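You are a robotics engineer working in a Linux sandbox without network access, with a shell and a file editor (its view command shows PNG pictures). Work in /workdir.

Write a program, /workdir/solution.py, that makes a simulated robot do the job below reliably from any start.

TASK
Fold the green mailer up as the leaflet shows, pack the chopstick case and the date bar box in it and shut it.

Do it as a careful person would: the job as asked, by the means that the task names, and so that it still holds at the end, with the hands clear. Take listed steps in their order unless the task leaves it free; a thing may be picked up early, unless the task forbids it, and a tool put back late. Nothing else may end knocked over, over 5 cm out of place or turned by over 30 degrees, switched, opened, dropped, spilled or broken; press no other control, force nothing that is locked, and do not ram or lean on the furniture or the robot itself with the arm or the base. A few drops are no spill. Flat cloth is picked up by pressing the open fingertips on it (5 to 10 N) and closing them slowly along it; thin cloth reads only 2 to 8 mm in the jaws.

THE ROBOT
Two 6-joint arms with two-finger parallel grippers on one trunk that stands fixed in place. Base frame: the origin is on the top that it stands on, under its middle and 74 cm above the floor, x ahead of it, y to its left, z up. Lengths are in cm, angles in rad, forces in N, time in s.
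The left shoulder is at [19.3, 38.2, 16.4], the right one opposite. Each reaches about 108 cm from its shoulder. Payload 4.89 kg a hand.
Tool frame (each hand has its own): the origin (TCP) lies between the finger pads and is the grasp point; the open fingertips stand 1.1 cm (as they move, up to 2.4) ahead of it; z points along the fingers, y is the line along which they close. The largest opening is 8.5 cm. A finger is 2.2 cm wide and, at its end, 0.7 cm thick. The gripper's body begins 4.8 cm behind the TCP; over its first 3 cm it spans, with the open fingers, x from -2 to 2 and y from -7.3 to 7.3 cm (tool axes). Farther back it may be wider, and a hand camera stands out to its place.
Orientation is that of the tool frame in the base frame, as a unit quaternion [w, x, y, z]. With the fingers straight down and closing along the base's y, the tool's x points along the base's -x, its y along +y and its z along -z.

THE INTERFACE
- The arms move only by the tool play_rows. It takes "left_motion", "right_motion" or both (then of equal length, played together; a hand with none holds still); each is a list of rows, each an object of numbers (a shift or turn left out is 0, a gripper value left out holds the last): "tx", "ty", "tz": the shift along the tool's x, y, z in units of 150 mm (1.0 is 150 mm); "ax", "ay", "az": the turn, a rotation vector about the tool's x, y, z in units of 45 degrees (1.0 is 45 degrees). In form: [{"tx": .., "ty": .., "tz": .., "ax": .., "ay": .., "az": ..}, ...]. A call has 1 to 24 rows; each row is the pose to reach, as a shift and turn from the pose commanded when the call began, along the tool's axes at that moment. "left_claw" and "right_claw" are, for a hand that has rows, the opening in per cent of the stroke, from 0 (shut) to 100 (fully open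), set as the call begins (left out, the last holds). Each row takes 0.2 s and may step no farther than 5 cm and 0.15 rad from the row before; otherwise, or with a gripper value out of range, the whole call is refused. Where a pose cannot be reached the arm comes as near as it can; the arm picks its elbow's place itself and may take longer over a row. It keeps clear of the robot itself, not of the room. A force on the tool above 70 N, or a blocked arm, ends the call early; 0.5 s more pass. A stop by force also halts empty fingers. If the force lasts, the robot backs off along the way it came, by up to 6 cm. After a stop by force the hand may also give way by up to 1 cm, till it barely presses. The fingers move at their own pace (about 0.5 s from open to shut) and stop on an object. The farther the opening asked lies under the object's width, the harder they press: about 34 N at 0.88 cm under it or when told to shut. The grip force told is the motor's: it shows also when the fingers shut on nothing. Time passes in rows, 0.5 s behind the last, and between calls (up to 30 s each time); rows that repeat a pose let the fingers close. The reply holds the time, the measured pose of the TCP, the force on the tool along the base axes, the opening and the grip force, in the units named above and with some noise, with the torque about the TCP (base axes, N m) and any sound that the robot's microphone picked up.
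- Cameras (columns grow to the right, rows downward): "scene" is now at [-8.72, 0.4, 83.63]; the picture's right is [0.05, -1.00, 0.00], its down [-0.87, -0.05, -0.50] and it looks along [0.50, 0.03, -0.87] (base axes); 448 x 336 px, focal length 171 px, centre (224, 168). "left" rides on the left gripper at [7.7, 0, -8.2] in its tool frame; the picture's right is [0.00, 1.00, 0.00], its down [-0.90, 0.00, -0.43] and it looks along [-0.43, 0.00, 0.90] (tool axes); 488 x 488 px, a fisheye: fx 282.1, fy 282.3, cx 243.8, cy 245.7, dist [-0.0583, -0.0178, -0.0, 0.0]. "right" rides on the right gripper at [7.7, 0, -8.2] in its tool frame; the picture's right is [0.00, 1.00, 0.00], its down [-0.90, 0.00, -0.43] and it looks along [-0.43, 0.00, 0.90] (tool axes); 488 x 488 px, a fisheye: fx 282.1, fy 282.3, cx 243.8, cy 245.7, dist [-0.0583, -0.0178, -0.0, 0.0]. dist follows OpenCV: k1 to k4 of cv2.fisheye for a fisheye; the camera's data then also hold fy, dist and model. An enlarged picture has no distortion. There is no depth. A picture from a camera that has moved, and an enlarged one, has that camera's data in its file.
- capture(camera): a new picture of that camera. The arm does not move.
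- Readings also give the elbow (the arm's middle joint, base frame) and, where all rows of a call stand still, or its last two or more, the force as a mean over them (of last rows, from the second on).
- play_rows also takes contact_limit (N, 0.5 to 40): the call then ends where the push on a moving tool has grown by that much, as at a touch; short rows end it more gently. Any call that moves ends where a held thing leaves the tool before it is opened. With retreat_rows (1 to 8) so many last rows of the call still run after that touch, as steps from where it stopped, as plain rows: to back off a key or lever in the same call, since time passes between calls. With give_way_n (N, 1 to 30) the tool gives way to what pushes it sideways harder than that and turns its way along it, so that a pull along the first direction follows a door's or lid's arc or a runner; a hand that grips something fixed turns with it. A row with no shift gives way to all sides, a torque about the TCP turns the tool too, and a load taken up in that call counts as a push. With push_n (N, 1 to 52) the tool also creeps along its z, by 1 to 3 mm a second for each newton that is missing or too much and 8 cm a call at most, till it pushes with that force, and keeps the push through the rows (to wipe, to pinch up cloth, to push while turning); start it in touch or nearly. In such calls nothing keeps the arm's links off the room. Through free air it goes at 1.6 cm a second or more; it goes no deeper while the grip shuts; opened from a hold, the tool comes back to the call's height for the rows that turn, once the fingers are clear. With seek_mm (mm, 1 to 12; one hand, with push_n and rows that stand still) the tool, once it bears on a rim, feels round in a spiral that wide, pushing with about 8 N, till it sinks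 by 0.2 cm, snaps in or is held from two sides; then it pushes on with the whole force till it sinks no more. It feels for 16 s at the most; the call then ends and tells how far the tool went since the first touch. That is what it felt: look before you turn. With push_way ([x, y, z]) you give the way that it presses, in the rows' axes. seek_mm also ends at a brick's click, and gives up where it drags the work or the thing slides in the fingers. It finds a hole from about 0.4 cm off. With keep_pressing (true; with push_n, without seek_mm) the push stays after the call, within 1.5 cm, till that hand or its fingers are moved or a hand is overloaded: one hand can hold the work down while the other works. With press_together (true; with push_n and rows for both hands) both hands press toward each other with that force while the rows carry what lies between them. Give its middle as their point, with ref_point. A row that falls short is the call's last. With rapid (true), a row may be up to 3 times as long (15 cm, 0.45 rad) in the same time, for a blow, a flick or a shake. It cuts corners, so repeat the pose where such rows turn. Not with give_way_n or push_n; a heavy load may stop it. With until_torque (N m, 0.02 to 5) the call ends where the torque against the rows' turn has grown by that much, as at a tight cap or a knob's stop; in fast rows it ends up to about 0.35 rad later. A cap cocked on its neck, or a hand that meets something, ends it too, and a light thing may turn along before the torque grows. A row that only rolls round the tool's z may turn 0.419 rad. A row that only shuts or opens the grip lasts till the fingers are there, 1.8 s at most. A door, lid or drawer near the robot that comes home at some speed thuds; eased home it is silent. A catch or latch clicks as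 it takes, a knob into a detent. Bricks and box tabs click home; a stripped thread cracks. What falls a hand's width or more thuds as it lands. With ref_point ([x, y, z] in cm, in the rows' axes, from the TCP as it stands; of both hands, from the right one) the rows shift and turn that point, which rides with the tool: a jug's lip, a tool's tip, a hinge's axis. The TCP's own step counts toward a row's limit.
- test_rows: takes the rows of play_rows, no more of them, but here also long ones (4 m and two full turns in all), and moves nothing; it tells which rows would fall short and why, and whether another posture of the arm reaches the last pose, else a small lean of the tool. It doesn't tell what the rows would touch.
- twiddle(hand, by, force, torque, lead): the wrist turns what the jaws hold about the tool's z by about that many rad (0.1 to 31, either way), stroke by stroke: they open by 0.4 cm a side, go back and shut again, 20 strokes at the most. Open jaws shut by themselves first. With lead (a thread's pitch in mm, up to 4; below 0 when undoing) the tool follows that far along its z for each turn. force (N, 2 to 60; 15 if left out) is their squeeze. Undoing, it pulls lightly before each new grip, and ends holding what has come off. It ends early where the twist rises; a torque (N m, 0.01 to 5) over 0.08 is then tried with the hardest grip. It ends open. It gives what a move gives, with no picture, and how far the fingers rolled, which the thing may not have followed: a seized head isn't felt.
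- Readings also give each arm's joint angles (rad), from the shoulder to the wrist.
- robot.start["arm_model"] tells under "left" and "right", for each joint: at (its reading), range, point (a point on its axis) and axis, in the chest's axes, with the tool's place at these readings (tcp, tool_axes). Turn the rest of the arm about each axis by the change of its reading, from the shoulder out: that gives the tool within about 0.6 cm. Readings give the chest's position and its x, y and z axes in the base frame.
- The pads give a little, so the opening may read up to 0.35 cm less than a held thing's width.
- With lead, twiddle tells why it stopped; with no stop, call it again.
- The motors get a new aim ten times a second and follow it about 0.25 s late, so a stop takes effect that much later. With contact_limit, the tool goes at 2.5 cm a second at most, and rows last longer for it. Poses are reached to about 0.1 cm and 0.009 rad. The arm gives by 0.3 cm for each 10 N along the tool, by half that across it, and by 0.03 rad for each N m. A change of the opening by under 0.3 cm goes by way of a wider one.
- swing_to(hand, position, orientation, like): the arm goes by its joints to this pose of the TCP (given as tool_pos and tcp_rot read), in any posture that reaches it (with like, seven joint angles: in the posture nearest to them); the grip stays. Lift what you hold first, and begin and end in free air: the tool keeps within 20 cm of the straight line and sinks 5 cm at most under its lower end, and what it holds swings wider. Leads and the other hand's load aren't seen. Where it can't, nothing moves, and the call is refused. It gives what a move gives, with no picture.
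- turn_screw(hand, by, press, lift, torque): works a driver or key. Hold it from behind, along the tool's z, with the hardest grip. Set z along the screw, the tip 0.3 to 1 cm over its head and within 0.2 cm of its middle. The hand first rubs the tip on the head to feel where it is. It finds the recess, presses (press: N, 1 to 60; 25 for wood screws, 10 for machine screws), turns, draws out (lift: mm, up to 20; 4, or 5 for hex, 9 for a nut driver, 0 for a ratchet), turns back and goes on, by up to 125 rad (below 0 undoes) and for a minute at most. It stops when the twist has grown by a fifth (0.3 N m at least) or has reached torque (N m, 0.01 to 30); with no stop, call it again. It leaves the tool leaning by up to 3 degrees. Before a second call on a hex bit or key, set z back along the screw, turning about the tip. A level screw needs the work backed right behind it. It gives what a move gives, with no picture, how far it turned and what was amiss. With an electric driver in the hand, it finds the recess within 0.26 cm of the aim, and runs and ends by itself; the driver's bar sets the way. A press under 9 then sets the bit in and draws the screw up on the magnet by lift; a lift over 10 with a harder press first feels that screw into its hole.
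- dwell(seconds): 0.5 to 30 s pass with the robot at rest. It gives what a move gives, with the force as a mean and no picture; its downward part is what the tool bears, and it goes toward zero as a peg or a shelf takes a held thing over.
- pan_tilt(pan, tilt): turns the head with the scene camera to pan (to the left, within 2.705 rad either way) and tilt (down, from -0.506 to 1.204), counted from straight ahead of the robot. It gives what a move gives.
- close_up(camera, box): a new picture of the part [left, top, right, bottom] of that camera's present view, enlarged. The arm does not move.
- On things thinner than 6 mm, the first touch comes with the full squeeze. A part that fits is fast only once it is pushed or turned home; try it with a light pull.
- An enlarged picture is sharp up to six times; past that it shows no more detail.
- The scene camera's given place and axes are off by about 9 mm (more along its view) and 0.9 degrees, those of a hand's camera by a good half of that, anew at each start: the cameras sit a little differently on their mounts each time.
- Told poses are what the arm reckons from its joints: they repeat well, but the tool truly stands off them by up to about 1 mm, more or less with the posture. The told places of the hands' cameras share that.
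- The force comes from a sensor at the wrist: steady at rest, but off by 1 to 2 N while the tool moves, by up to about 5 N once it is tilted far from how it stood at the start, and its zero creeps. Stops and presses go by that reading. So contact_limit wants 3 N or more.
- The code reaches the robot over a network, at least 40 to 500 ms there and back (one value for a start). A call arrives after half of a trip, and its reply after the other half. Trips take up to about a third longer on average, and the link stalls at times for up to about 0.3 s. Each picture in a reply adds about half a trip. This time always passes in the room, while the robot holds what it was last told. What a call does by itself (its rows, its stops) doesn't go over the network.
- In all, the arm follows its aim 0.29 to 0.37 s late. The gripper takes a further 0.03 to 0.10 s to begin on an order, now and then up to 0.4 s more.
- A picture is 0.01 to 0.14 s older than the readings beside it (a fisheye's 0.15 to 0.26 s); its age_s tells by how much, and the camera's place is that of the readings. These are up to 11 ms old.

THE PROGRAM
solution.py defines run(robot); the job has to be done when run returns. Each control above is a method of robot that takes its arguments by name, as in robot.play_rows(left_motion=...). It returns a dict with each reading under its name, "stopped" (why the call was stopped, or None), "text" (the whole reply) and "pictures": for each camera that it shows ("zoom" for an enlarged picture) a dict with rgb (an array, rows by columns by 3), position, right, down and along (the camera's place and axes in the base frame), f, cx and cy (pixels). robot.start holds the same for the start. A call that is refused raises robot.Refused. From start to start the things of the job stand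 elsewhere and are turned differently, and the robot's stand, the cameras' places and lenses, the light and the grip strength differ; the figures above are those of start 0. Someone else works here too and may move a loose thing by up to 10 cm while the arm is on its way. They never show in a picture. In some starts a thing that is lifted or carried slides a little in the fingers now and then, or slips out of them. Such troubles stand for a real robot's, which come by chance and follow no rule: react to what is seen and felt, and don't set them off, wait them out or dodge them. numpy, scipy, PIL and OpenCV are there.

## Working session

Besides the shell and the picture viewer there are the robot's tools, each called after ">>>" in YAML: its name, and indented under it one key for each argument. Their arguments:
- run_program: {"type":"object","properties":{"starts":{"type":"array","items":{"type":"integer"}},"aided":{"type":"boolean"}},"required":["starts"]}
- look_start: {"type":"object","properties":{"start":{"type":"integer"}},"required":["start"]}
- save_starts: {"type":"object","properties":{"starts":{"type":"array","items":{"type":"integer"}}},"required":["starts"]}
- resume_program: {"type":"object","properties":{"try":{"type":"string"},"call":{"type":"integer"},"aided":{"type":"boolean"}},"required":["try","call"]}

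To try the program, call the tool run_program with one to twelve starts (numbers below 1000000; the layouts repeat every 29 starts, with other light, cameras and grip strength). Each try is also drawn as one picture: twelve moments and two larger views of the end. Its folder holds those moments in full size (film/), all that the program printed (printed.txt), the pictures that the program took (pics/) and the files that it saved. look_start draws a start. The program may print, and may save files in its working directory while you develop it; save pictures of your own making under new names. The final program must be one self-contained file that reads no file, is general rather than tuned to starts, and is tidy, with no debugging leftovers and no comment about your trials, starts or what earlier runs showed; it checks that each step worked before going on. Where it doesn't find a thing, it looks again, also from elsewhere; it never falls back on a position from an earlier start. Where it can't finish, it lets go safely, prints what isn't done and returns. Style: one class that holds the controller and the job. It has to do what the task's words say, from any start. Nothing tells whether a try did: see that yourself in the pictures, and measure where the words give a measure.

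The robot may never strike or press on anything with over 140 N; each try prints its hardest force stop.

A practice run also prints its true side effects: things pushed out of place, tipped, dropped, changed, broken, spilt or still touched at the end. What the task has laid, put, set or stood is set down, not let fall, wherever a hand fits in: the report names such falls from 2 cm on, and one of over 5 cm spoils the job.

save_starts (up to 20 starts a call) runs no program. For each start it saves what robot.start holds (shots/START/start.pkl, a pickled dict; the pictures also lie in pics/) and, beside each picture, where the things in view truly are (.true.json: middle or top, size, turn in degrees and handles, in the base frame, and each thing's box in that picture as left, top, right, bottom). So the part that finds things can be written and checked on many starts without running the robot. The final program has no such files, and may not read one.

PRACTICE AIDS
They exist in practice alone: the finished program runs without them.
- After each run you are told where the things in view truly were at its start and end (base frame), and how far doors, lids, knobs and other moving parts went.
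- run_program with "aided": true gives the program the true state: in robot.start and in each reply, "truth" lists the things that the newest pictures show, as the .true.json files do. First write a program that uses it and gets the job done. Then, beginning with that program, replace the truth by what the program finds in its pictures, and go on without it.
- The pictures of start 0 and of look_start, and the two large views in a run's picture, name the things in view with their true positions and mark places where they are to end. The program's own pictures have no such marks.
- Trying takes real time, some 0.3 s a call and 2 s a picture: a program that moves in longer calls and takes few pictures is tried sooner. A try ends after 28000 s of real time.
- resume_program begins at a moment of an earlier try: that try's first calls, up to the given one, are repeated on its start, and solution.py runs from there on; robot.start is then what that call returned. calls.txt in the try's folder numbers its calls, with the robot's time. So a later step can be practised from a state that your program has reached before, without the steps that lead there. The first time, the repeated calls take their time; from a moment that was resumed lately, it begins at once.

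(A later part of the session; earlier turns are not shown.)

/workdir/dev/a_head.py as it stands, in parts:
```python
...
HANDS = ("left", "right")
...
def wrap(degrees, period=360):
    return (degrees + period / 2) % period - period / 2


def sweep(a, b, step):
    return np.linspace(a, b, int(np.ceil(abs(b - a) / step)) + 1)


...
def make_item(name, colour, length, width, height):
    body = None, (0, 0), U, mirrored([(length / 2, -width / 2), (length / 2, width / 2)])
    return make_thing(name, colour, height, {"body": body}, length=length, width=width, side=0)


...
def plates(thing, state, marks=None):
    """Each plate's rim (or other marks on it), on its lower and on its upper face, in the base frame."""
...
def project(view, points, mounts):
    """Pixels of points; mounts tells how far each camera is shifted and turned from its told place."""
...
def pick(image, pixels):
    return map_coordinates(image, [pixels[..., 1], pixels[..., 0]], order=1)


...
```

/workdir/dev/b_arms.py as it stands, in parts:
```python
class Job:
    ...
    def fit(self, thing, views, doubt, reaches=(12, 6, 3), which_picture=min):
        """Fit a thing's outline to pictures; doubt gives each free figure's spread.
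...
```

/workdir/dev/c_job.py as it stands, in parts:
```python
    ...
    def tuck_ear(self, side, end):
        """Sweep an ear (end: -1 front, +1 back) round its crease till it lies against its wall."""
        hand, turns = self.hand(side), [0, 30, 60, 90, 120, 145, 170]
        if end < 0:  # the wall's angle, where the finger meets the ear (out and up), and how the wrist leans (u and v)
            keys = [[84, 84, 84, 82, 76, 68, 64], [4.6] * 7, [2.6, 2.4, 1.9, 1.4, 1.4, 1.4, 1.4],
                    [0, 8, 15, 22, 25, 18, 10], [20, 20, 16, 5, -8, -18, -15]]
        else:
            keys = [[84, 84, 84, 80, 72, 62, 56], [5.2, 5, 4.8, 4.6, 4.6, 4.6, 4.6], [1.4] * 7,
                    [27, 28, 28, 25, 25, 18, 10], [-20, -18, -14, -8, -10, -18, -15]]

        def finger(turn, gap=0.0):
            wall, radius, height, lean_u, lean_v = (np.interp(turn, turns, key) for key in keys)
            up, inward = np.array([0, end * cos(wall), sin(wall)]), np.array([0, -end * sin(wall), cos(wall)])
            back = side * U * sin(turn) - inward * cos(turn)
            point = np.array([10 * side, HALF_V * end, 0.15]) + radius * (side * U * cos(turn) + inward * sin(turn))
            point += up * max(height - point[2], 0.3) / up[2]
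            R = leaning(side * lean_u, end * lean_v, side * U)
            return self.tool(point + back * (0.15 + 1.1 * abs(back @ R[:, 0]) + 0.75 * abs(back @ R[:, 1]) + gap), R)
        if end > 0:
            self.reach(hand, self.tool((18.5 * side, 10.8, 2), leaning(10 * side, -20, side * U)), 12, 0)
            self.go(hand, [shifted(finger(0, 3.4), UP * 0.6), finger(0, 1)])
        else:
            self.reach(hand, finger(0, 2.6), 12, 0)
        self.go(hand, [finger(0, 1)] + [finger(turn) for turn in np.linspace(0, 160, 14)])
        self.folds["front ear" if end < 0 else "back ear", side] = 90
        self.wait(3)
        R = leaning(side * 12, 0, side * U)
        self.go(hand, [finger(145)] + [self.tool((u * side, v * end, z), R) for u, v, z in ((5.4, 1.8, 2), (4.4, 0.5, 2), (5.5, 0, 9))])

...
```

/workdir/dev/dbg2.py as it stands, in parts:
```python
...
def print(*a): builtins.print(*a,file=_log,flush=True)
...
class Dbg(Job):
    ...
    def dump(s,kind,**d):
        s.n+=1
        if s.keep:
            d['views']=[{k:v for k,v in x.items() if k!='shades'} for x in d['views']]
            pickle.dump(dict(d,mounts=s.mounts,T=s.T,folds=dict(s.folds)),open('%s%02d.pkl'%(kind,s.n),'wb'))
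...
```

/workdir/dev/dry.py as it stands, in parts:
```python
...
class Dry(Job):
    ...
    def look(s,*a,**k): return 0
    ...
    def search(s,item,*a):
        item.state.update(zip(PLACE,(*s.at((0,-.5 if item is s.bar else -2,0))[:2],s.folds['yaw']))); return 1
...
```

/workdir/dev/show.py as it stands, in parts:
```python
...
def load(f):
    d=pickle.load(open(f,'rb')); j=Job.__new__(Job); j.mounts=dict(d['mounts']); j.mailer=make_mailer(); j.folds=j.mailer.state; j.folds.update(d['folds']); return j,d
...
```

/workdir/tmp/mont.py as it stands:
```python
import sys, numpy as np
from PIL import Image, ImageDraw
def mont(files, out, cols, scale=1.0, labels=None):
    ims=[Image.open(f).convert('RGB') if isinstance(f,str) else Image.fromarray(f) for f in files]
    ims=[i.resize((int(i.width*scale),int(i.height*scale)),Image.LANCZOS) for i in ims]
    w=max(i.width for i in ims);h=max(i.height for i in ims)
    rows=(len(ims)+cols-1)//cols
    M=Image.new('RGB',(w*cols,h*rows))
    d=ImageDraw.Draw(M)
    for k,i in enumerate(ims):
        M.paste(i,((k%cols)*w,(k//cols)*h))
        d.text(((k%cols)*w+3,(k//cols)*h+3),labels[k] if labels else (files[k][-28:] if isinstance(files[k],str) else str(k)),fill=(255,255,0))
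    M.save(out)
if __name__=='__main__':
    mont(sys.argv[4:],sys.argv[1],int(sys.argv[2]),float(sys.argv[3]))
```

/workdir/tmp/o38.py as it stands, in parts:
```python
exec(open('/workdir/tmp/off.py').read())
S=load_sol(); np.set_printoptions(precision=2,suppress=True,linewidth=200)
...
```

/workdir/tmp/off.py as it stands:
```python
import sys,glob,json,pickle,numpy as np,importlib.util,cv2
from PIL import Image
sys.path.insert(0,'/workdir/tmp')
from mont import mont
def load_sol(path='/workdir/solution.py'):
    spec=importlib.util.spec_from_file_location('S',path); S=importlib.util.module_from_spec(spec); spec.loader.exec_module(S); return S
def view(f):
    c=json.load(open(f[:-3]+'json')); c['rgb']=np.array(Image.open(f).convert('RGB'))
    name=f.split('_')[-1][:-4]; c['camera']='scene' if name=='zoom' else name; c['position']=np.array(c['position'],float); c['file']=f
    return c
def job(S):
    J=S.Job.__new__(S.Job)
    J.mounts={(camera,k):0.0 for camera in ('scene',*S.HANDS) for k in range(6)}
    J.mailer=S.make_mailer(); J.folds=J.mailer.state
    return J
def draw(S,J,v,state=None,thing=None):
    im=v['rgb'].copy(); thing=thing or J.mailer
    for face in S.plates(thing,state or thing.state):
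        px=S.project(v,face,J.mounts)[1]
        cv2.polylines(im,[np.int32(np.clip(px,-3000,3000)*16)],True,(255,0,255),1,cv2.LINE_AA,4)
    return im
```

View /workdir/tmp/m.png

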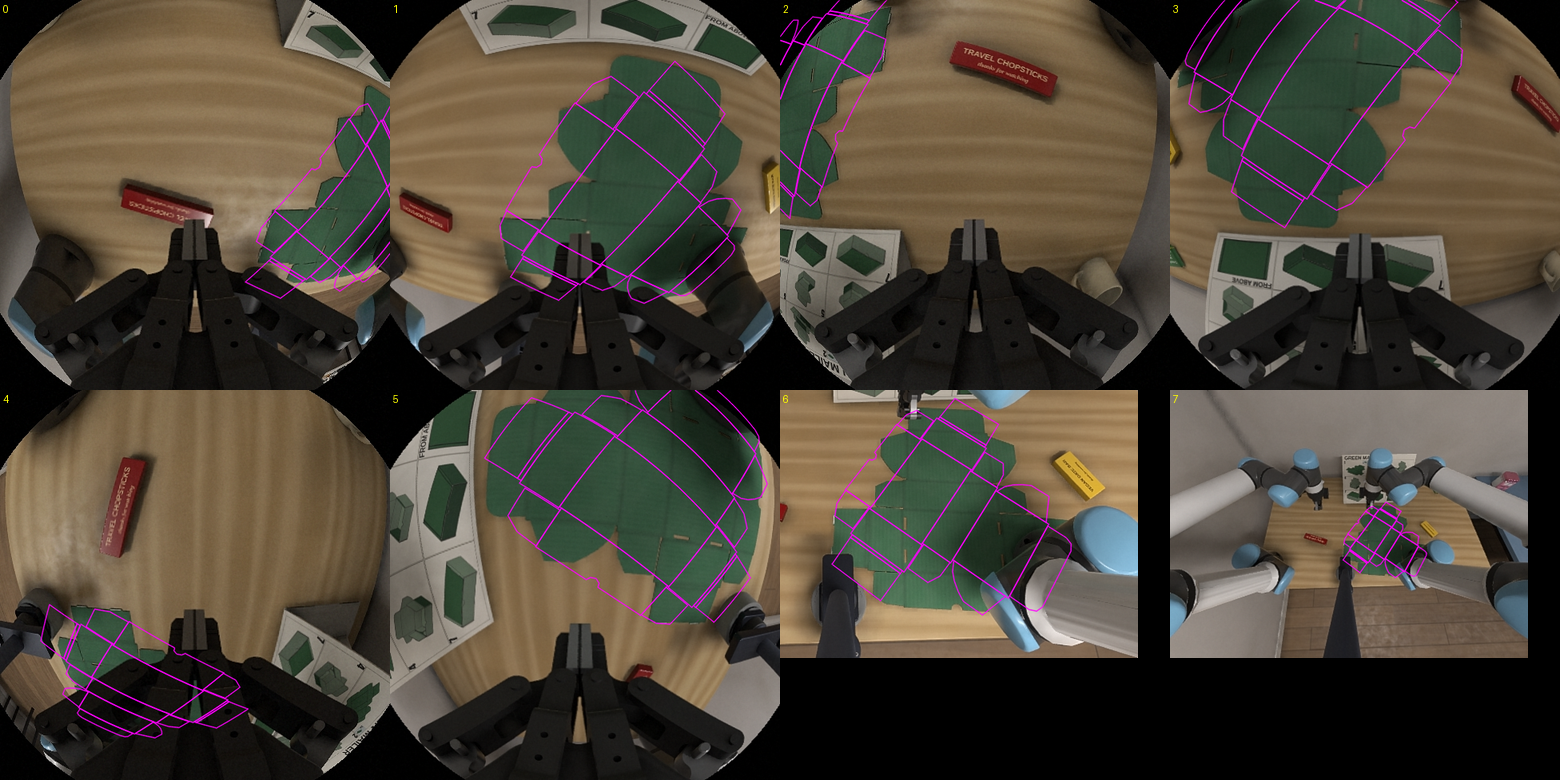

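```bash
cd /workdir && python3 tmp/mont.py tmp/m.png 3 0.9 runs/053_start1015/pics/{538_zoom,540_left,541_right}.png runs/053_start1020/pics/{532_zoom,533_left,534_right}.png; ls runs/053_start1015/pics/*.png | tail -32 | xargs -n1 basename | tr '\n' ' '; echo; ls runs/053_start1020/pics/*.png | tail -32 | xargs -n1 basename | tr '\n' ' '; grep -h "flap:" runs/052*/log.txt | grep "lid:" | grep LOOK | grep -v "w+" | cut -c1-220
```

```text
387_right.png 392_zoom.png 393_left.png 394_right.png 396_zoom.png 417_zoom.png 418_left.png 419_right.png 421_zoom.png 432_zoom.png 433_left.png 434_right.png 437_zoom.png 457_zoom.png 459_left.png 460_right.png 462_zoom.png 473_zoom.png 474_left.png 475_right.png 477_zoom.png 498_zoom.png 499_left.png 500_right.png 502_zoom.png 514_zoom.png 515_left.png 516_right.png 518_zoom.png 538_zoom.png 540_left.png 541_right.png 
379_right.png 384_zoom.png 385_left.png 386_right.png 388_zoom.png 409_zoom.png 410_left.png 411_right.png 413_zoom.png 424_zoom.png 425_left.png 426_right.png 429_zoom.png 450_zoom.png 451_left.png 452_right.png 454_zoom.png 465_zoom.png 466_left.png 467_right.png 469_zoom.png 490_zoom.png 491_left.png 492_right.png 494_zoom.png 506_zoom.png 507_left.png 508_right.png 510_zoom.png 532_zoom.png 533_left.png 534_right.png LOOK23 t=624 36.0 0.0 89.9 err [0.05 0.12]-0.1 ag 0.97  [(89, 1), (87, 0), (86, 3)] front:87/84 back:88/88 lid:2/1 flap:76/55 t+:85/78 i+:95/101 t-:85/80 c [-0.  -2.   1.3] 0 d [0.1 3.8 1.3] 0
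LOOK25 t=717 33.0 0.2 85.7 err [-0.12  0.04]-0.3 ag 1.00  [(71, 0), (63, 0), (72, 0)] front:92/88 back:89/90 lid:92/92 flap:89/87 t+:85/91 i+:95/90 t-:85/91 i-:95/90 c [ 0.1 -2.3  1.3] 0
LOOK25 t=716 30.9 -0.1 90.3 err [0.06 0.04]0.3 ag 1.00  [(179, 0), (56, 0), (80, 0)] front:89/84 back:86/88 lid:4/1 flap:43/54 t-:85/76 c [-0.1 -1.8  1.3] -2 d [0.  3.9 1.3] 0
LOOK23 t=676 35.9 -0.1 89.5 err [-0.08  0.08]-0.5 ag 0.96  [(93, 4), (93, 0), (87, 0)] front:86/85 back:88/88 lid:3/0 flap:79/54 t+:85/79 i+:95/100 c [-0.1 -2.   3.3] 0 d [ 0.3 -0.5  1.3] 0
LOOK25 t=774 31.5 0.0 87.7 err [-0.09  0.1 ]-0.3 ag 1.00  [(69, 0), (91, 0), (66, 0)] front:93/89 back:90/89 lid:92/93 flap:89/87 t+:85/91 i+:95/89 t-:85/91 i-:95/89 c [-0.1 -2.1  3.3] 0
LOOK33 t=800 30.9 0.1 449.8 err [0.09 0.06]-0.2 ag 0.87  [(170, 0), (53, 0), (74, 11)] front:88/84 back:87/ lid:3/1 flap:61/54 c [ 0.2 -2.   1.3] 0 d [-0.1  3.8  1.3] 0
LOOK36 t=929 28.3 0.3 446.1 err [-0.08  0.09]0.1 ag 1.00  [(115, 0), (70, 0), (62, 0)] front:90/87 back:91/91 lid:91/91 flap:89/88 t+:85/91 i+:95/89 w-:83/88 t-:85/91 i-:95/90 c [ 0.3 -2.3  1.3] 0
LOOK24 t=666 36.0 0.1 90.2 err [ 0.09 -0.06]0.2 ag 0.99  [(131, 0), (81, 1), (87, 0)] front:89/85 back:89/88 lid:-2/0 flap:53/55 c [-0.1 -1.5  1.3] 0 d [0.2 4.  1.3] 0
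LOOK26 t=766 31.3 0.3 85.6 err [-0.04  0.11]-0.4 ag 1.00  [(69, 0), (77, 0), (69, 0)] front:92/87 back:91/91 lid:91/91 flap:89/88 t+:85/91 i+:95/89 t-:85/91 i-:95/89 c [-0.  -1.9  1.3] 0
LOOK23 t=658 34.9 -0.1 89.6 err [-0.14  0.01]-0.4 ag 1.00  [(126, 0), (89, 0), (84, 0)] front:89/85 back:88/87 lid:-0/1 flap:60/54 t+:85/78 i+:95/101 c [-0.1 -1.9  3.3] 0 d [-0.1 -0.9  1.3] 0
LOOK25 t=756 31.2 -0.1 86.6  ag 0.89  [(111, 0), (72, 9), (60, 0)] front:95/90 back:88/88 lid:92/94 flap:95/86 t+:85/90 t-:85/90 c [-0.2 -2.1  3.3] 0
LOOK25 t=719 36.1 -0.1 89.6 err [-0.04  0.2 ]-0.4 ag 1.00  [(103, 0), (88, 0), (85, 0)] front:93/89 back:89/88 lid:1/0 flap:74/56 t+:85/79 i+:95/100 c [ 0.  -1.6  1.3] 1 d [0.  3.2 1.3] 1
LOOK27 t=823 32.0 -0.0 86.6  ag 0.96  [(108, 0), (81, 0), (68, 3)] front:93/89 back:90/90 lid:90/92 flap:94/87 t+:85/91 i+:95/89 t-:85/92 i-:95/89 c [ 0.2 -2.   1.3] 1
LOOK25 t=708 31.9 -0.2 89.6 err [-0.15  0.03]-0.4 ag 0.99  [(102, 0), (72, 1), (87, 0)] front:89/84 back:87/87 lid:2/0 flap:38/55 t+:85/78 i+:95/102 c [-0.  -1.7  1.3] 0 d [0.3 4.  1.3] 0
LOOK27 t=816 30.5 -0.2 87.2 err [-0.18  0.17]-0.8 ag 1.00  [(73, 0), (86, 0), (74, 0)] front:91/88 back:92/91 lid:89/91 flap:90/88 t+:85/90 i+:95/90 t-:85/91 i-:95/90 c [-0.  -2.4  1.3] 0
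LOOK23 t=634 35.9 -0.0 89.8 err [0.09 0.05]-0.2 ag 0.99  [(133, 0), (77, 1), (84, 0)] front:87/84 back:88/88 lid:-1/0 flap:53/55 t+:85/77 i+:95/102 t-:85/76 i-:95/103 c [ 0.1 -1.7  1.3] 0 d [0.1 4.  1.3] 0
LOOK25 t=737 32.2 0.3 86.1 err [0.12 0.05]0.1 ag 1.00  [(102, 0), (74, 0), (62, 0)] front:95/90 back:88/88 lid:93/95 flap:90/85 t+:85/90 t-:85/90 c [ 0.1 -2.3  1.3] 0
LOOK29 t=690 36.0 -0.1 89.4 err [-0.14  0.1 ]-0.6 ag 1.00  [(60, 0), (89, 0), (88, 0)] front:86/84 back:90/89 lid:0/0 flap:77/56 t+:85/77 i+:95/102 c [-0.1 -1.9  1.3] 0 d [0.2 3.8 1.3] 0
LOOK31 t=791 31.9 -0.1 87.1 err [-0.23  0.17]0.1 ag 1.00  [(45, 0), (86, 0), (72, 0)] front:93/89 back:90/90 lid:91/92 flap:90/87 t+:85/91 i+:95/89 t-:85/91 i-:95/89 c [-0.1 -2.3  1.3] 0
LOOK25 t=722 30.9 -0.1 449.6 err [-0.12 -0.02]-0.4 ag 1.00  [(172, 0), (57, 0), (88, 0)] front:92/84 back:87/ lid:2/0 flap:57/54 t-:85/79 i-:95/100 c [ 0.1 -1.7  1.3] 0 d [-0.2  4.   1.3] 0
LOOK28 t=822 31.0 0.1 90.5 err [-0.09  0.07]0.5 ag 0.75 LOST [(179, 0), (42, 0), (80, 27)] front:90/84 back:87/88 lid:1/0 flap:58/56 c [-0.2 -1.9  1.3] 0 d [-0.   3.9  1.3] 0
LOOK31 t=967 28.2 -0.2 95.1 err [-0.12  0.12]0.1 ag 1.00  [(115, 0), (63, 0), (75, 0)] front:90/87 back:91/90 lid:91/92 flap:89/88 t+:85/91 i+:95/89 t-:85/91 i-:95/89 c [-0.3 -2.3  1.3] 0
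```

View /workdir/tmp/m.png

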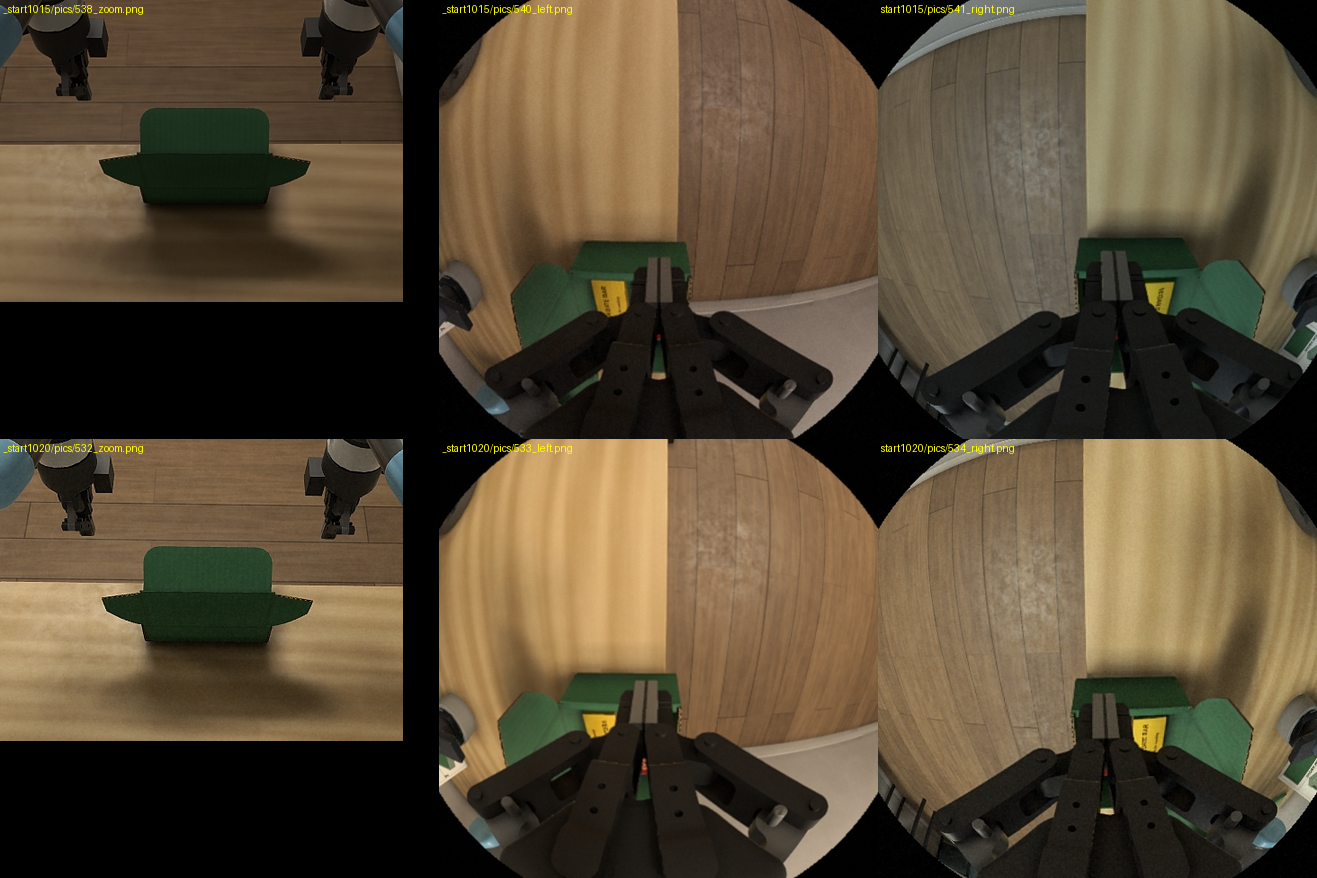

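```bash
cd /workdir && cat > tmp/margins.py <<'E'
import glob,re,sys,collections,numpy as np
W={2:{'back':52,'front':70},3:{'be':70,'fe':70},4:{'be':70,'fe':70},5:{'o':30,'i':60},6:{'o':80},7:{'o':30,'i':60},8:{'o':80},11:{'lid':-20,'flap':35},12:{'lid':28,'w':72},13:{'lid':82,'flap':70}}
side={3:'+',4:'-',5:'-',6:'-',7:'+',8:'+'}
res=collections.defaultdict(list); ag=collections.defaultdict(list)
for f in sorted(glob.glob('runs/04[0-9]_*/log.txt')+glob.glob('runs/05*/log.txt')):
    last=None
    for l in open(f):
        if l.startswith('LOOK'): last=l
        m=re.match(r'-- (\d+) done',l)
        if m and last:
            k=int(m[1]); ag[k].append((float(re.search(r'ag ([\d.]+)',last)[1]),f[5:-8]))
            for n,a,b in re.findall(r'(\w+[+-]?):(-?\d+)/(-?\d*)',last):
                key=n.rstrip('+-')
                if key in W.get(k,{}) and (n==key or k not in side or n[-1]==side[k]): res[k,key].append((int(a),int(b) if b else None,f[5:-8]))
for (k,key),v in sorted(res.items()):
    a=np.array([x[0] for x in v]); t=np.array([x[1] for x in v if x[1] is not None])
    print(k,key,'thr',W[k][key],'n',len(v),'meas',np.percentile(a,[0,2,10,50,90,100]).round(),'true',np.percentile(t,[0,50,100]).round() if len(t) else '', sorted(v,key=lambda x:x[0])[:3])
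for k,v in sorted(ag.items()): print(k,'agree',sorted(v)[:4])
E
python3 tmp/margins.py
```

```text
2 back thr 52 n 47 meas [ 0.  0.  1. 64. 66. 67.] true  [(0, None, '048_start102'), (0, None, '048_start110'), (0, None, '048_start112')]
2 front thr 70 n 47 meas [-1. -0.  1. 86. 87. 88.] true [0. 0. 0.] [(-1, 0, '048_start83'), (0, 0, '048_start102'), (0, 0, '048_start112')]
3 be thr 70 n 39 meas [ 92.  93.  93.  94. 100. 102.] true [ 0. 86. 88.] [(92, 87, '052_start1007'), (93, 86, '043_start47'), (93, 87, '044_start47')]
3 fe thr 70 n 39 meas [ 94.  96.  97. 100. 103. 109.] true [-1. 91. 93.] [(94, 91, '052_start1011'), (96, 90, '043_start29'), (97, 91, '043_start39')]
4 be thr 70 n 39 meas [ 88.  90.  93.  97. 101. 104.] true [85. 86. 88.] [(88, 87, '044_start47'), (90, 85, '052_start120'), (91, 85, '043_start39')]
4 fe thr 70 n 39 meas [ 94.  96.  96.  99. 101. 108.] true [90. 91. 93.] [(94, 91, '052_start1009'), (96, 92, '047_start71'), (96, 93, '047_start73')]
5 i thr 60 n 39 meas [72. 76. 79. 82. 86. 90.] true [ 0. 84. 89.] [(72, 83, '045_start36'), (77, 83, '047_start80'), (78, 83, '052_start116')]
5 o thr 30 n 39 meas [44. 45. 46. 47. 48. 49.] true [ 0. 46. 48.] [(44, 0, '052_start1009'), (45, 46, '043_start47'), (45, 46, '044_start47')]
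6 o thr 80 n 39 meas [88. 89. 89. 91. 92. 94.] true [ 0. 90. 90.] [(88, 90, '052_start117'), (89, 90, '044_start47'), (89, 90, '047_start60')]
7 i thr 60 n 30 meas [80. 80. 81. 84. 87. 91.] true [ 89.  89. 100.] [(80, 89, '044_start47'), (80, 89, '047_start71'), (80, 96, '052_start1009')]
7 o thr 30 n 30 meas [44. 45. 45. 46. 47. 48.] true [46. 46. 90.] [(44, 46, '052_start117'), (45, 46, '044_start47'), (45, 46, '047_start69')]
8 o thr 80 n 29 meas [89. 89. 89. 90. 91. 92.] true [90. 90. 90.] [(89, 90, '047_start78'), (89, 90, '047_start84'), (89, 90, '052_start117')]
11 flap thr 35 n 29 meas [38. 40. 45. 60. 77. 79.] true [52. 55. 56.] [(38, 55, '052_start119'), (42, 56, '047_start68'), (43, 54, '052_start1009')]
11 lid thr -20 n 29 meas [-3. -2. -2.  0.  3.  4.] true [0. 1. 1.] [(-3, 1, '047_start84'), (-2, 0, '044_start45'), (-2, 1, '045_start50')]
12 lid thr 28 n 29 meas [36. 38. 40. 42. 47. 51.] true [42. 44. 48.] [(36, 42, '045_start50'), (39, 43, '047_start69'), (40, 42, '044_start45')]
12 w thr 72 n 58 meas [80. 80. 82. 87. 89. 92.] true [88. 88. 88.] [(80, 88, '045_start36'), (80, 88, '047_start73'), (80, 88, '052_start1009')]
13 flap thr 70 n 29 meas [89. 89. 89. 89. 94. 96.] true [83. 87. 88.] [(89, 83, '044_start56'), (89, 87, '045_start48'), (89, 88, '045_start50')]
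13 lid thr 82 n 29 meas [87. 88. 89. 91. 93. 95.] true [91. 92. 96.] [(87, 91, '044_start45'), (88, 96, '044_start56'), (88, 92, '047_start80')]
0 agree [(0.87, '048_start102'), (0.9, '045_start44'), (0.91, '047_start81'), (0.91, '048_start44')]
1 agree [(0.86, '043_start56'), (0.87, '044_start56'), (0.87, '045_start52'), (0.87, '047_start81')]
2 agree [(0.83, '047_start81'), (0.89, '043_start31'), (0.89, '043_start42'), (0.89, '043_start55')]
3 agree [(0.93, '044_start56'), (0.93, '052_start116'), (0.93, '052_start117'), (0.94, '043_start55')]
4 agree [(0.92, '044_start56'), (0.93, '052_start117'), (0.94, '043_start55'), (0.95, '047_start78')]
5 agree [(0.86, '043_start31'), (0.88, '044_start56'), (0.88, '045_start50'), (0.9, '043_start42')]
6 agree [(0.9, '052_start160'), (0.91, '043_start42'), (0.93, '043_start31'), (0.95, '043_start55')]
7 agree [(0.92, '052_start141'), (0.92, '052_start160'), (0.94, '047_start78'), (0.95, '044_start56')]
8 agree [(0.91, '052_start160'), (0.94, '052_start141'), (0.96, '044_start56'), (0.96, '047_start78')]
9 agree [(0.95, '047_start78'), (0.96, '044_start56'), (0.96, '047_start60'), (0.96, '047_start68')]
10 agree [(0.92, '047_start84'), (0.94, '044_start56'), (0.94, '047_start60'), (0.95, '047_start81')]
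11 agree [(0.75, '052_start160'), (0.83, '047_start81'), (0.83, '047_start84'), (0.84, '044_start56')]
12 agree [(0.76, '052_start119'), (0.81, '052_start117'), (0.83, '047_start67'), (0.86, '047_start60')]
13 agree [(0.85, '044_start56'), (0.89, '045_start48'), (0.89, '052_start117'), (0.91, '045_start50')]
```

```bash
cd /workdir && cat > tmp/oflap.py <<'E'
exec(open('/workdir/tmp/off.py').read())
S=load_sol(); np.set_printoptions(precision=2,suppress=True,linewidth=200)
def survey(J,D):
    fs=sorted(glob.glob(D+'*.png'))[3:]
    vs=[view(f) for f in fs[:8]]; J.head=vs[6]
    J.search(J.mailer,[J.head],S.sweep(2,44,2),S.sweep(-40,40,2),range(-90,270,6))
    views=vs[:6]+[vs[7]]
    J.fit(J.mailer,views[-1:],{"x":3,"y":3,"yaw":6})
    doubt={"x":3,"y":3,"yaw":4,**{key:0.8 if key[0]=='scene' else 0.4 for key in J.mounts}}
    print(J.fit(J.mailer,views,doubt,(28,14,8,4,3)),np.array(list(J.mounts.values())).reshape(3,6)[0])
out=[]
for st,x in ((1015,36.0),(1020,36.4)):
    D='/workdir/runs/053_start%d/pics/'%st
    J=job(S); survey(J,D)
    vs=[view(f) for f in sorted(glob.glob(D+'*.png'))[-3:]]
    J.folds.update(x=x,y=0,yaw=90,front=87,back=87,lid=0,flap=54)
    for s in (1,-1): J.folds.update({('front ear',s):90,('back ear',s):90,('outer',s):90,('top',s):85,('inner',s):95})
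    J.zoom=lambda *a:vs[0]; J.snap=lambda h:vs[1+S.HANDS.index(h)]
    out.append(cv2.resize(draw(S,J,vs[0]),None,fx=1.5,fy=1.5))
    J.look('back','front','lid','flap'); print({k:round(float(J.folds[k]),1) for k in ('x','y','yaw','back','front','lid','flap')})
    out.append(cv2.resize(draw(S,J,vs[0]),None,fx=1.5,fy=1.5))
mont(out,'/workdir/tmp/m.png',2,1)
E
python3 tmp/oflap.py
```

```text
0.9956140350877193 [-0.63  0.83  1.47  0.71  0.95  0.41]
{'x': 36.0, 'y': -0.1, 'yaw': 89.4, 'back': 86.5, 'front': 91.9, 'lid': 0.4, 'flap': 32.9}
0.9492753623188406 [ 0.47  1.08 -2.38  0.94  0.03 -0.81]
{'x': 36.2, 'y': -0.2, 'yaw': 90.1, 'back': 86.0, 'front': 91.7, 'lid': 0.4, 'flap': 34.7}
```

View /workdir/tmp/m.png

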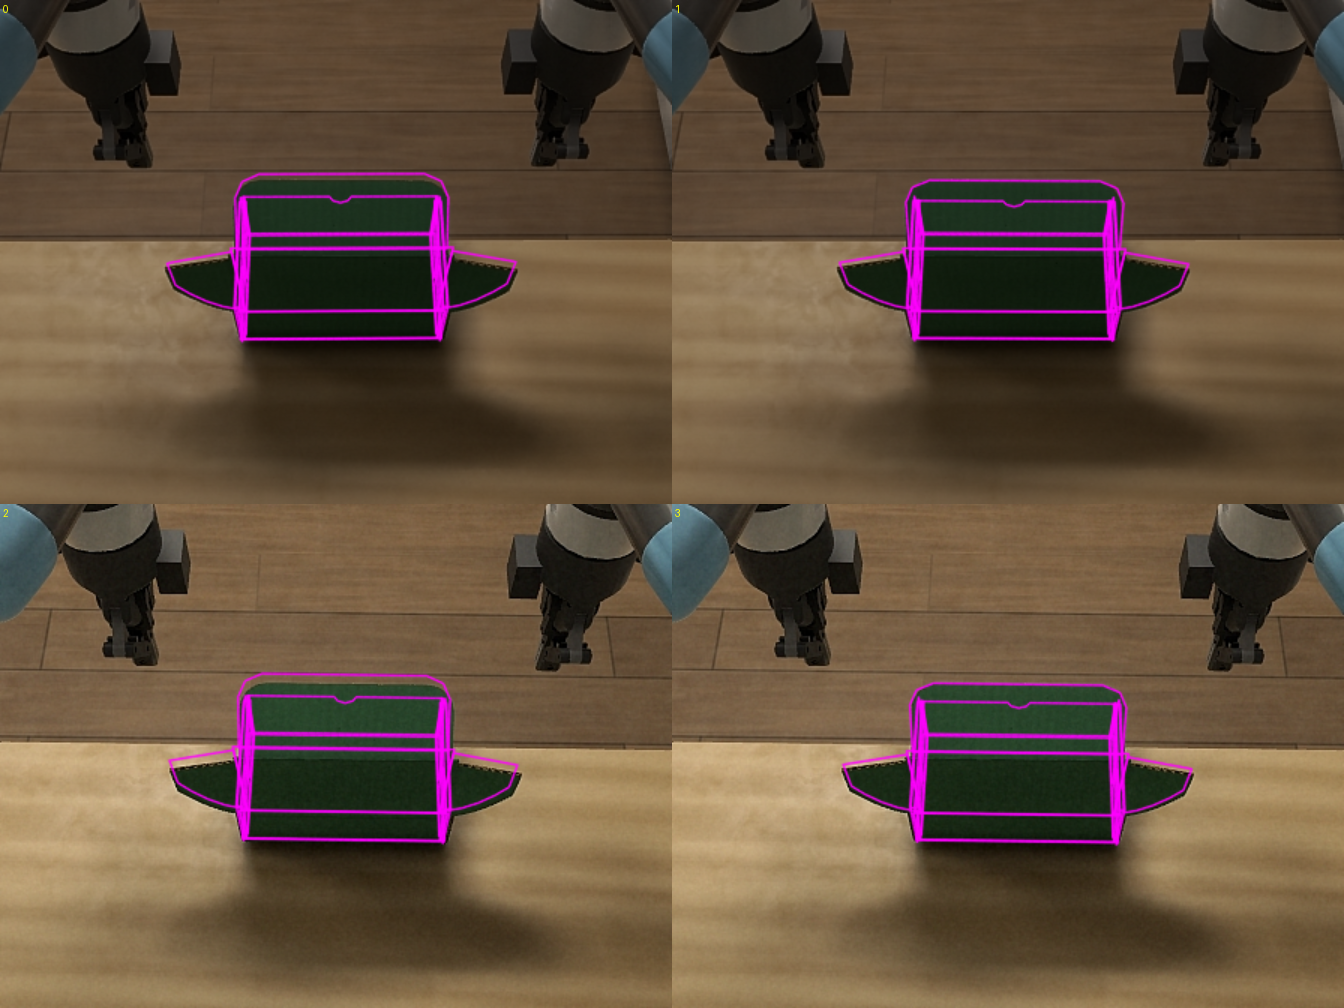

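```bash
cd /workdir && nproc && cat > tmp/osurv.py <<'E'
exec(open('/workdir/tmp/off.py').read())
import os,time
from multiprocessing import Pool
S=load_sol(); np.set_printoptions(precision=2,suppress=True,linewidth=200)
def one(D):
    fs=sorted(glob.glob(D+'/pics/*.png'))[3:11]
    if [f.split('_')[-1][:-4] for f in fs]!=['left','right']*3+['scene','zoom']: return None
    vs=[view(f) for f in fs]; J=job(S); res=[]
    for use in (vs[6:7],vs[:7]):
        sc=[];t=time.process_time()
        for yaw in range(-90,270,6):
            s=J.search(J.mailer,use,S.sweep(2,44,2),S.sweep(-40,40,2),[yaw]); sc.append((s,yaw,J.folds['x'],J.folds['y']))
        best=max(sc); second=max(s for s in sc if abs(S.wrap(s[1]-best[1]))>25)
        res.append((best,second,time.process_time()-t))
    cols=[]
    for v in (vs[2],vs[3],vs[7]):
        r,g,b=np.moveaxis(cv2.GaussianBlur(np.float32(v['rgb']),(0,0),0.7),-1,0)
        cool,warm=(g-r)/(g+r+12),(g-b)/(g+b+12); m=(g>0.8*np.percentile(g,85))&(warm>0.08)&(cool<0.05)
        gm=(cool>np.median(cool[m])+0.1)&(g>20)
        cols.append((np.median(cool[m]),np.median(warm[m]),np.median(cool[gm]),np.median(warm[gm])))
    return D,res,cols
if __name__=='__main__':
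    seen={}
    for D in sorted(glob.glob('/workdir/runs/0[345]*_start*')):
        fs=sorted(glob.glob(D+'/pics/*.png'))[3:11]
        if [f.split('_')[-1][:-4] for f in fs]==['left','right']*3+['scene','zoom']: seen[D.split('start')[-1]]=D
    print(len(seen))
    with Pool(os.cpu_count()) as p: R=[r for r in p.map(one,list(seen.values())) if r]
    pickle.dump(R,open('/workdir/tmp/osurv.pkl','wb'))
E
OMP_NUM_THREADS=1 OPENBLAS_NUM_THREADS=1 timeout 570 python3 tmp/osurv.py; ls -la tmp/osurv.pkl
```

```text
2
74
-rw-r--r-- 1 agent agent 36004 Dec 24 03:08 tmp/osurv.pkl
```

```bash
cd /workdir && python3 - <<'E'
import pickle,numpy as np
np.set_printoptions(precision=3,suppress=True,linewidth=200)
R=pickle.load(open('tmp/osurv.pkl','rb'))
rows=[]
for D,res,cols in R:
    (b1,s1,t1),(b2,s2,t2)=res
    rows.append((s1[0]/b1[0],s2[0]/b2[0],D[-14:],b1[1:],b2[1:],t2))
for r in sorted(rows,reverse=True)[:12]: print('%.2f %.2f'%r[:2],r[2],np.array(r[3]),np.array(r[4]),'%.1f'%r[5])
print()
for r in sorted(rows,key=lambda r:-r[1])[:12]: print('%.2f %.2f'%r[:2],r[2],np.array(r[3]),np.array(r[4]))
print('differ',[(r[2],np.array(r[3]),np.array(r[4])) for r in rows if abs(np.array(r[3])-r[4]).max()>6.1])
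C=np.array([c for _,_,c in R])
for k,n in enumerate(('left','right','zoom')):
    for j,m in enumerate(('wood cool','wood warm','green cool','green warm')): print(n,m,np.nanpercentile(C[:,k,j],[0,2,10,50,90,98,100]))
for k in range(3): print([(R[i][0][-9:],round(float(C[i,k,0]),3)) for i in np.argsort(-C[:,k,0])[:4]],[(R[i][0][-9:],round(float(C[i,k,0]),3)) for i in np.argsort(C[:,k,0])[:3]])
E
```

```text
0.98 0.93 ns/047_start81 [264.  12. -24.] [-90.  12. -24.] 3.4
0.95 0.94 /053_start1038 [144.  18. -16.] [264.  12. -24.] 3.3
0.92 0.87 s/048_start112 [264.  12.  18.] [264.  12.  18.] 3.5
0.91 0.86 ns/047_start73 [258.  10. -16.] [264.  10. -18.] 3.2
0.91 0.86 ns/048_start54 [258.  12.  18.] [264.  12.  18.] 3.3
0.90 0.84 ns/038_start11 [114.  26.  -8.] [114.  26.  -8.] 3.2
0.90 0.90 /053_start1040 [264.  10.  18.] [264.  12.  18.] 3.3
0.90 0.91 /052_start1011 [258.  12.  20.] [264.  12.  18.] 3.5
0.89 0.86 /053_start1016 [108.  24. -16.] [108.  22. -16.] 3.4
0.89 0.85 ns/043_start38 [96. 24. 10.] [96. 24. 12.] 3.2
0.89 0.86 ns/047_start72 [ 96.  22. -12.] [ 96.  24. -12.] 3.2
0.89 0.85 ns/047_start60 [108.  26.  -6.] [108.  24.  -4.] 3.5

0.95 0.94 /053_start1038 [144.  18. -16.] [264.  12. -24.]
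0.98 0.93 ns/047_start81 [264.  12. -24.] [-90.  12. -24.]
0.88 0.91 ns/048_start52 [264.  14. -24.] [264.  12. -24.]
0.90 0.91 /052_start1011 [258.  12.  20.] [264.  12.  18.]
0.90 0.90 /053_start1040 [264.  10.  18.] [264.  12.  18.]
0.88 0.90 ns/048_start83 [258.  14.  20.] [258.  12.  18.]
0.84 0.89 s/048_start110 [264.  12. -22.] [264.  12. -24.]
0.87 0.89 s/052_start160 [258.  12. -18.] [258.  10. -16.]
0.85 0.89 /052_start1009 [264.  14. -24.] [264.  12. -24.]
0.79 0.89 /053_start1018 [114.  16.  -4.] [114.  18.  -2.]
0.85 0.88 /051_start1001 [264.  10. -18.] [264.  10. -18.]
0.88 0.87 /053_start1020 [ 96.  26. -10.] [102.  26. -10.]
differ [('ns/047_start81', array([264.,  12., -24.]), array([-90.,  12., -24.])), ('/053_start1038', array([144.,  18., -16.]), array([264.,  12., -24.]))]
left wood cool [-0.147 -0.127 -0.112 -0.09  -0.067 -0.054 -0.053]
left wood warm [0.114 0.121 0.13  0.16  0.188 0.203 0.208]
left green cool [0.125 0.143 0.158 0.18  0.203 0.216 0.219]
left green warm [0.109 0.112 0.132 0.153 0.181 0.188 0.195]
right wood cool [-0.166 -0.128 -0.117 -0.092 -0.064 -0.047 -0.034]
right wood warm [0.12  0.122 0.134 0.166 0.191 0.204 0.209]
right green cool [0.107 0.144 0.162 0.183 0.212 0.225 0.243]
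right green warm [0.111 0.114 0.123 0.152 0.178 0.186 0.187]
zoom wood cool [-0.129 -0.124 -0.109 -0.091 -0.062 -0.051 -0.035]
zoom wood warm [0.093 0.11  0.129 0.157 0.189 0.2   0.219]
zoom green cool [0.141 0.151 0.16  0.18  0.209 0.218 0.237]
zoom green warm [0.087 0.107 0.129 0.154 0.178 0.192 0.197]
[('_start116', -0.053), ('4_start47', -0.053), ('5_start36', -0.056), ('_start120', -0.057)] [('7_start81', -0.147), ('3_start38', -0.13), ('start1001', -0.122)]
[('start1015', -0.034), ('1_start19', -0.044), ('start1002', -0.05), ('3_start43', -0.056)] [('4_start56', -0.166), ('3_start38', -0.128), ('start1004', -0.128)]
[('_start121', -0.035), ('start1000', -0.049), ('_start119', -0.053), ('1_start17', -0.054)] [('5_start50', -0.129), ('7_start73', -0.128), ('start1013', -0.12)]
```

```bash
cd /workdir && python3 - <<'E'
import glob,re,collections,numpy as np
res=collections.defaultdict(list)
for f in sorted(glob.glob('runs/04[0-9]_*/log.txt')+glob.glob('runs/05*/log.txt')):
    for l in open(f):
        m=re.match(r'ITEM(\d+) t=\d+ (\w+) (\w+) ([\d.]+)',l)
        if m: res[m[2],m[3]].append((float(m[4]),f[5:-8],int(m[1])))
for k,v in sorted(res.items()): print(k,len(v),np.percentile([x[0] for x in v],[0,2,10,50]).round(2),sorted(v)[:7])
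E
grep -H GLANCE runs/04[3-9]_*/log.txt runs/05*/log.txt | cut -c6-200 | awk '{print}' | sort -k6,6 -n -r | head -24
cat > tmp/ocol.py <<'E'
exec(open('/workdir/tmp/off.py').read())
import re,collections
S=load_sol(); np.set_printoptions(precision=3,suppress=True,linewidth=200)
res=collections.defaultdict(list)
for f in sorted(glob.glob('/workdir/runs/04[3-9]_*/log.txt')+glob.glob('/workdir/runs/05*/log.txt')):
    for l in open(f):
        m=re.match(r'ITEM(\d+) t=\d+ (\w+) (hover|inside) ([\d.]+)',l)
        if not m or float(m[4])<0.4: continue
        try: d=pickle.load(open(f[:-7]+'item%02d.pkl'%int(m[1]),'rb'))
        except Exception: continue
        it=S.make_item('',m[2],*((10.5,4.6,2.0) if m[2]=='yellow' else (14,3.4,1.9))); it.state.update(d['state'])
        v=d['views'][0]; marks={n:0.7*r+0.3*r.mean(0) for n,r in it.rims.items()}
        px=S.project(v,S.plates(it,it.state,marks)[0][1],d['mounts'])
        r,g,b=(S.pick(c,px) for c in np.moveaxis(cv2.GaussianBlur(np.float32(v['rgb']),(0,0),0.7),-1,0))
        ok=r>0.5*np.percentile(r,80)
        res[m[2],m[3]].append((np.median(((g-r)/(g+r+12))[ok]),np.median(((g-b)/(g+b+12))[ok]),np.median(r[ok])))
for k,v in res.items():
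    v=np.array(v); print(k,len(v))
    for j,n in enumerate(('cool','warm','r')): print('  ',n,np.percentile(v[:,j],[0,2,10,50,90,98,100]))
E
python3 tmp/ocol.py
```

```text
('red', 'find') 162 [0.   0.   0.38 1.  ] [(0.0, '043_start46', 6), (0.0, '043_start46', 11), (0.0, '043_start46', 16), (0.0, '043_start46', 21), (0.0, '044_start46', 6), (0.0, '044_start46', 8), (0.0, '044_start46', 11)]
('red', 'hover') 69 [0.  0.3 1.  1. ] [(0.0, '048_start110', 4), (0.0, '048_start131', 6), (0.84, '041_start7', 24), (1.0, '041_start19', 7), (1.0, '041_start19', 21), (1.0, '041_start7', 10), (1.0, '043_start29', 5)]
('red', 'inside') 32 [0.   0.   0.88 0.95] [(0.0, '044_start45', 21), (0.0, '044_start56', 22), (0.0, '044_start56', 26), (0.88, '047_start81', 23), (0.88, '052_start116', 22), (0.88, '052_start141', 23), (0.9, '044_start56', 29)]
('yellow', 'find') 185 [0.   0.18 0.61 1.  ] [(0.0, '043_start39', 4), (0.17, '043_start45', 10), (0.17, '043_start45', 11), (0.18, '043_start45', 2), (0.18, '043_start45', 6), (0.18, '043_start45', 15), (0.19, '043_start45', 3)]
('yellow', 'hover') 78 [0.   0.11 0.81 1.  ] [(0.0, '052_start1011', 24), (0.03, '043_start43', 3), (0.18, '052_start121', 18), (0.25, '044_start47', 3), (0.69, '047_start71', 19), (0.77, '044_start47', 19), (0.78, '047_start84', 19)]
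('yellow', 'inside') 29 [0.97 0.98 1.   1.  ] [(0.97, '044_start47', 20), (0.98, '047_start72', 17), (0.99, '044_start45', 16), (1.0, '044_start56', 17), (1.0, '045_start36', 21), (1.0, '045_start48', 20), (1.0, '045_start50', 17)]
044_start47/log.txt:GLANCE t=689 ag 0.64 moved 1.7 err [ 0.03 -1.6 ]-0.5 [(82, 46)] flap:73/55 t+:85/94 i+:95/86 t-:85/94 i-:95/86
052_start119/log.txt:GLANCE t=771 ag 0.98 moved 1.2 err [-0.05  1.22]0.5 [(59, 1)] lid:40/47 flap:38/55 t+:85/94 i+:95/86 t-:85/94 i-:95/86
047_start68/log.txt:GLANCE t=675 ag 0.96 moved 1.2 err [0.01 1.36]1.2 [(65, 3)] flap:42/55 t+:85/94 i+:95/86 t-:85/94
052_start1010/log.txt:GLANCE t=683 ag 1.00 moved 0.6 err [-0.08  0.66]0.2 [(133, 0)] 
047_start67/log.txt:GLANCE t=669 ag 1.00 moved 0.6 err [0.11 0.62]0.4 [(125, 0)] t+:85/78 t-:85/77
052_start121/log.txt:GLANCE t=698 ag 1.00 moved 0.5 err [-0.21  0.6 ]0.5 [(89, 0)] t+:85/77
047_start72/log.txt:GLANCE t=704 ag 1.00 moved 0.5 err [-0.19  0.74]-0.3 [(125, 0)] t+:85/77
044_start45/log.txt:GLANCE t=797 ag 1.00 moved 0.5 err [-0.02 -0.24]0.0 [(79, 0)] t+:85/94 t-:85/94 i-:95/86
043_start43/log.txt:GLANCE t=396 ag 0.79 moved 0.0 err [-0.03  0.01]-1.0 [(105, 28)] fe+:100/92 fe-:99/86 t-:85/34 i-:95/78
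('red', 'hover') 63
   cool [-0.665 -0.656 -0.62  -0.569 -0.451 -0.376 -0.35 ]
   warm [-0.013 -0.007  0.006  0.043  0.075  0.081  0.1  ]
   r [ 60.505  71.245  81.974 107.112 130.335 147.093 174.2  ]
('yellow', 'hover') 68
   cool [-0.139 -0.138 -0.13  -0.107 -0.09  -0.079 -0.074]
   warm [0.418 0.422 0.455 0.515 0.552 0.569 0.574]
   r [100.558 119.581 136.871 169.326 200.892 210.811 247.714]
('yellow', 'inside') 29
   cool [-0.141 -0.139 -0.128 -0.101 -0.08  -0.076 -0.074]
   warm [0.444 0.45  0.463 0.515 0.545 0.556 0.567]
   r [ 74.544  75.503  79.958 190.475 214.868 219.977 221.764]
('red', 'inside') 29
   cool [-0.597 -0.597 -0.595 -0.547 -0.426 -0.389 -0.388]
   warm [0.007 0.01  0.015 0.048 0.091 0.125 0.136]
   r [ 45.038  46.82   56.114 124.505 145.298 150.756 154.042]
```

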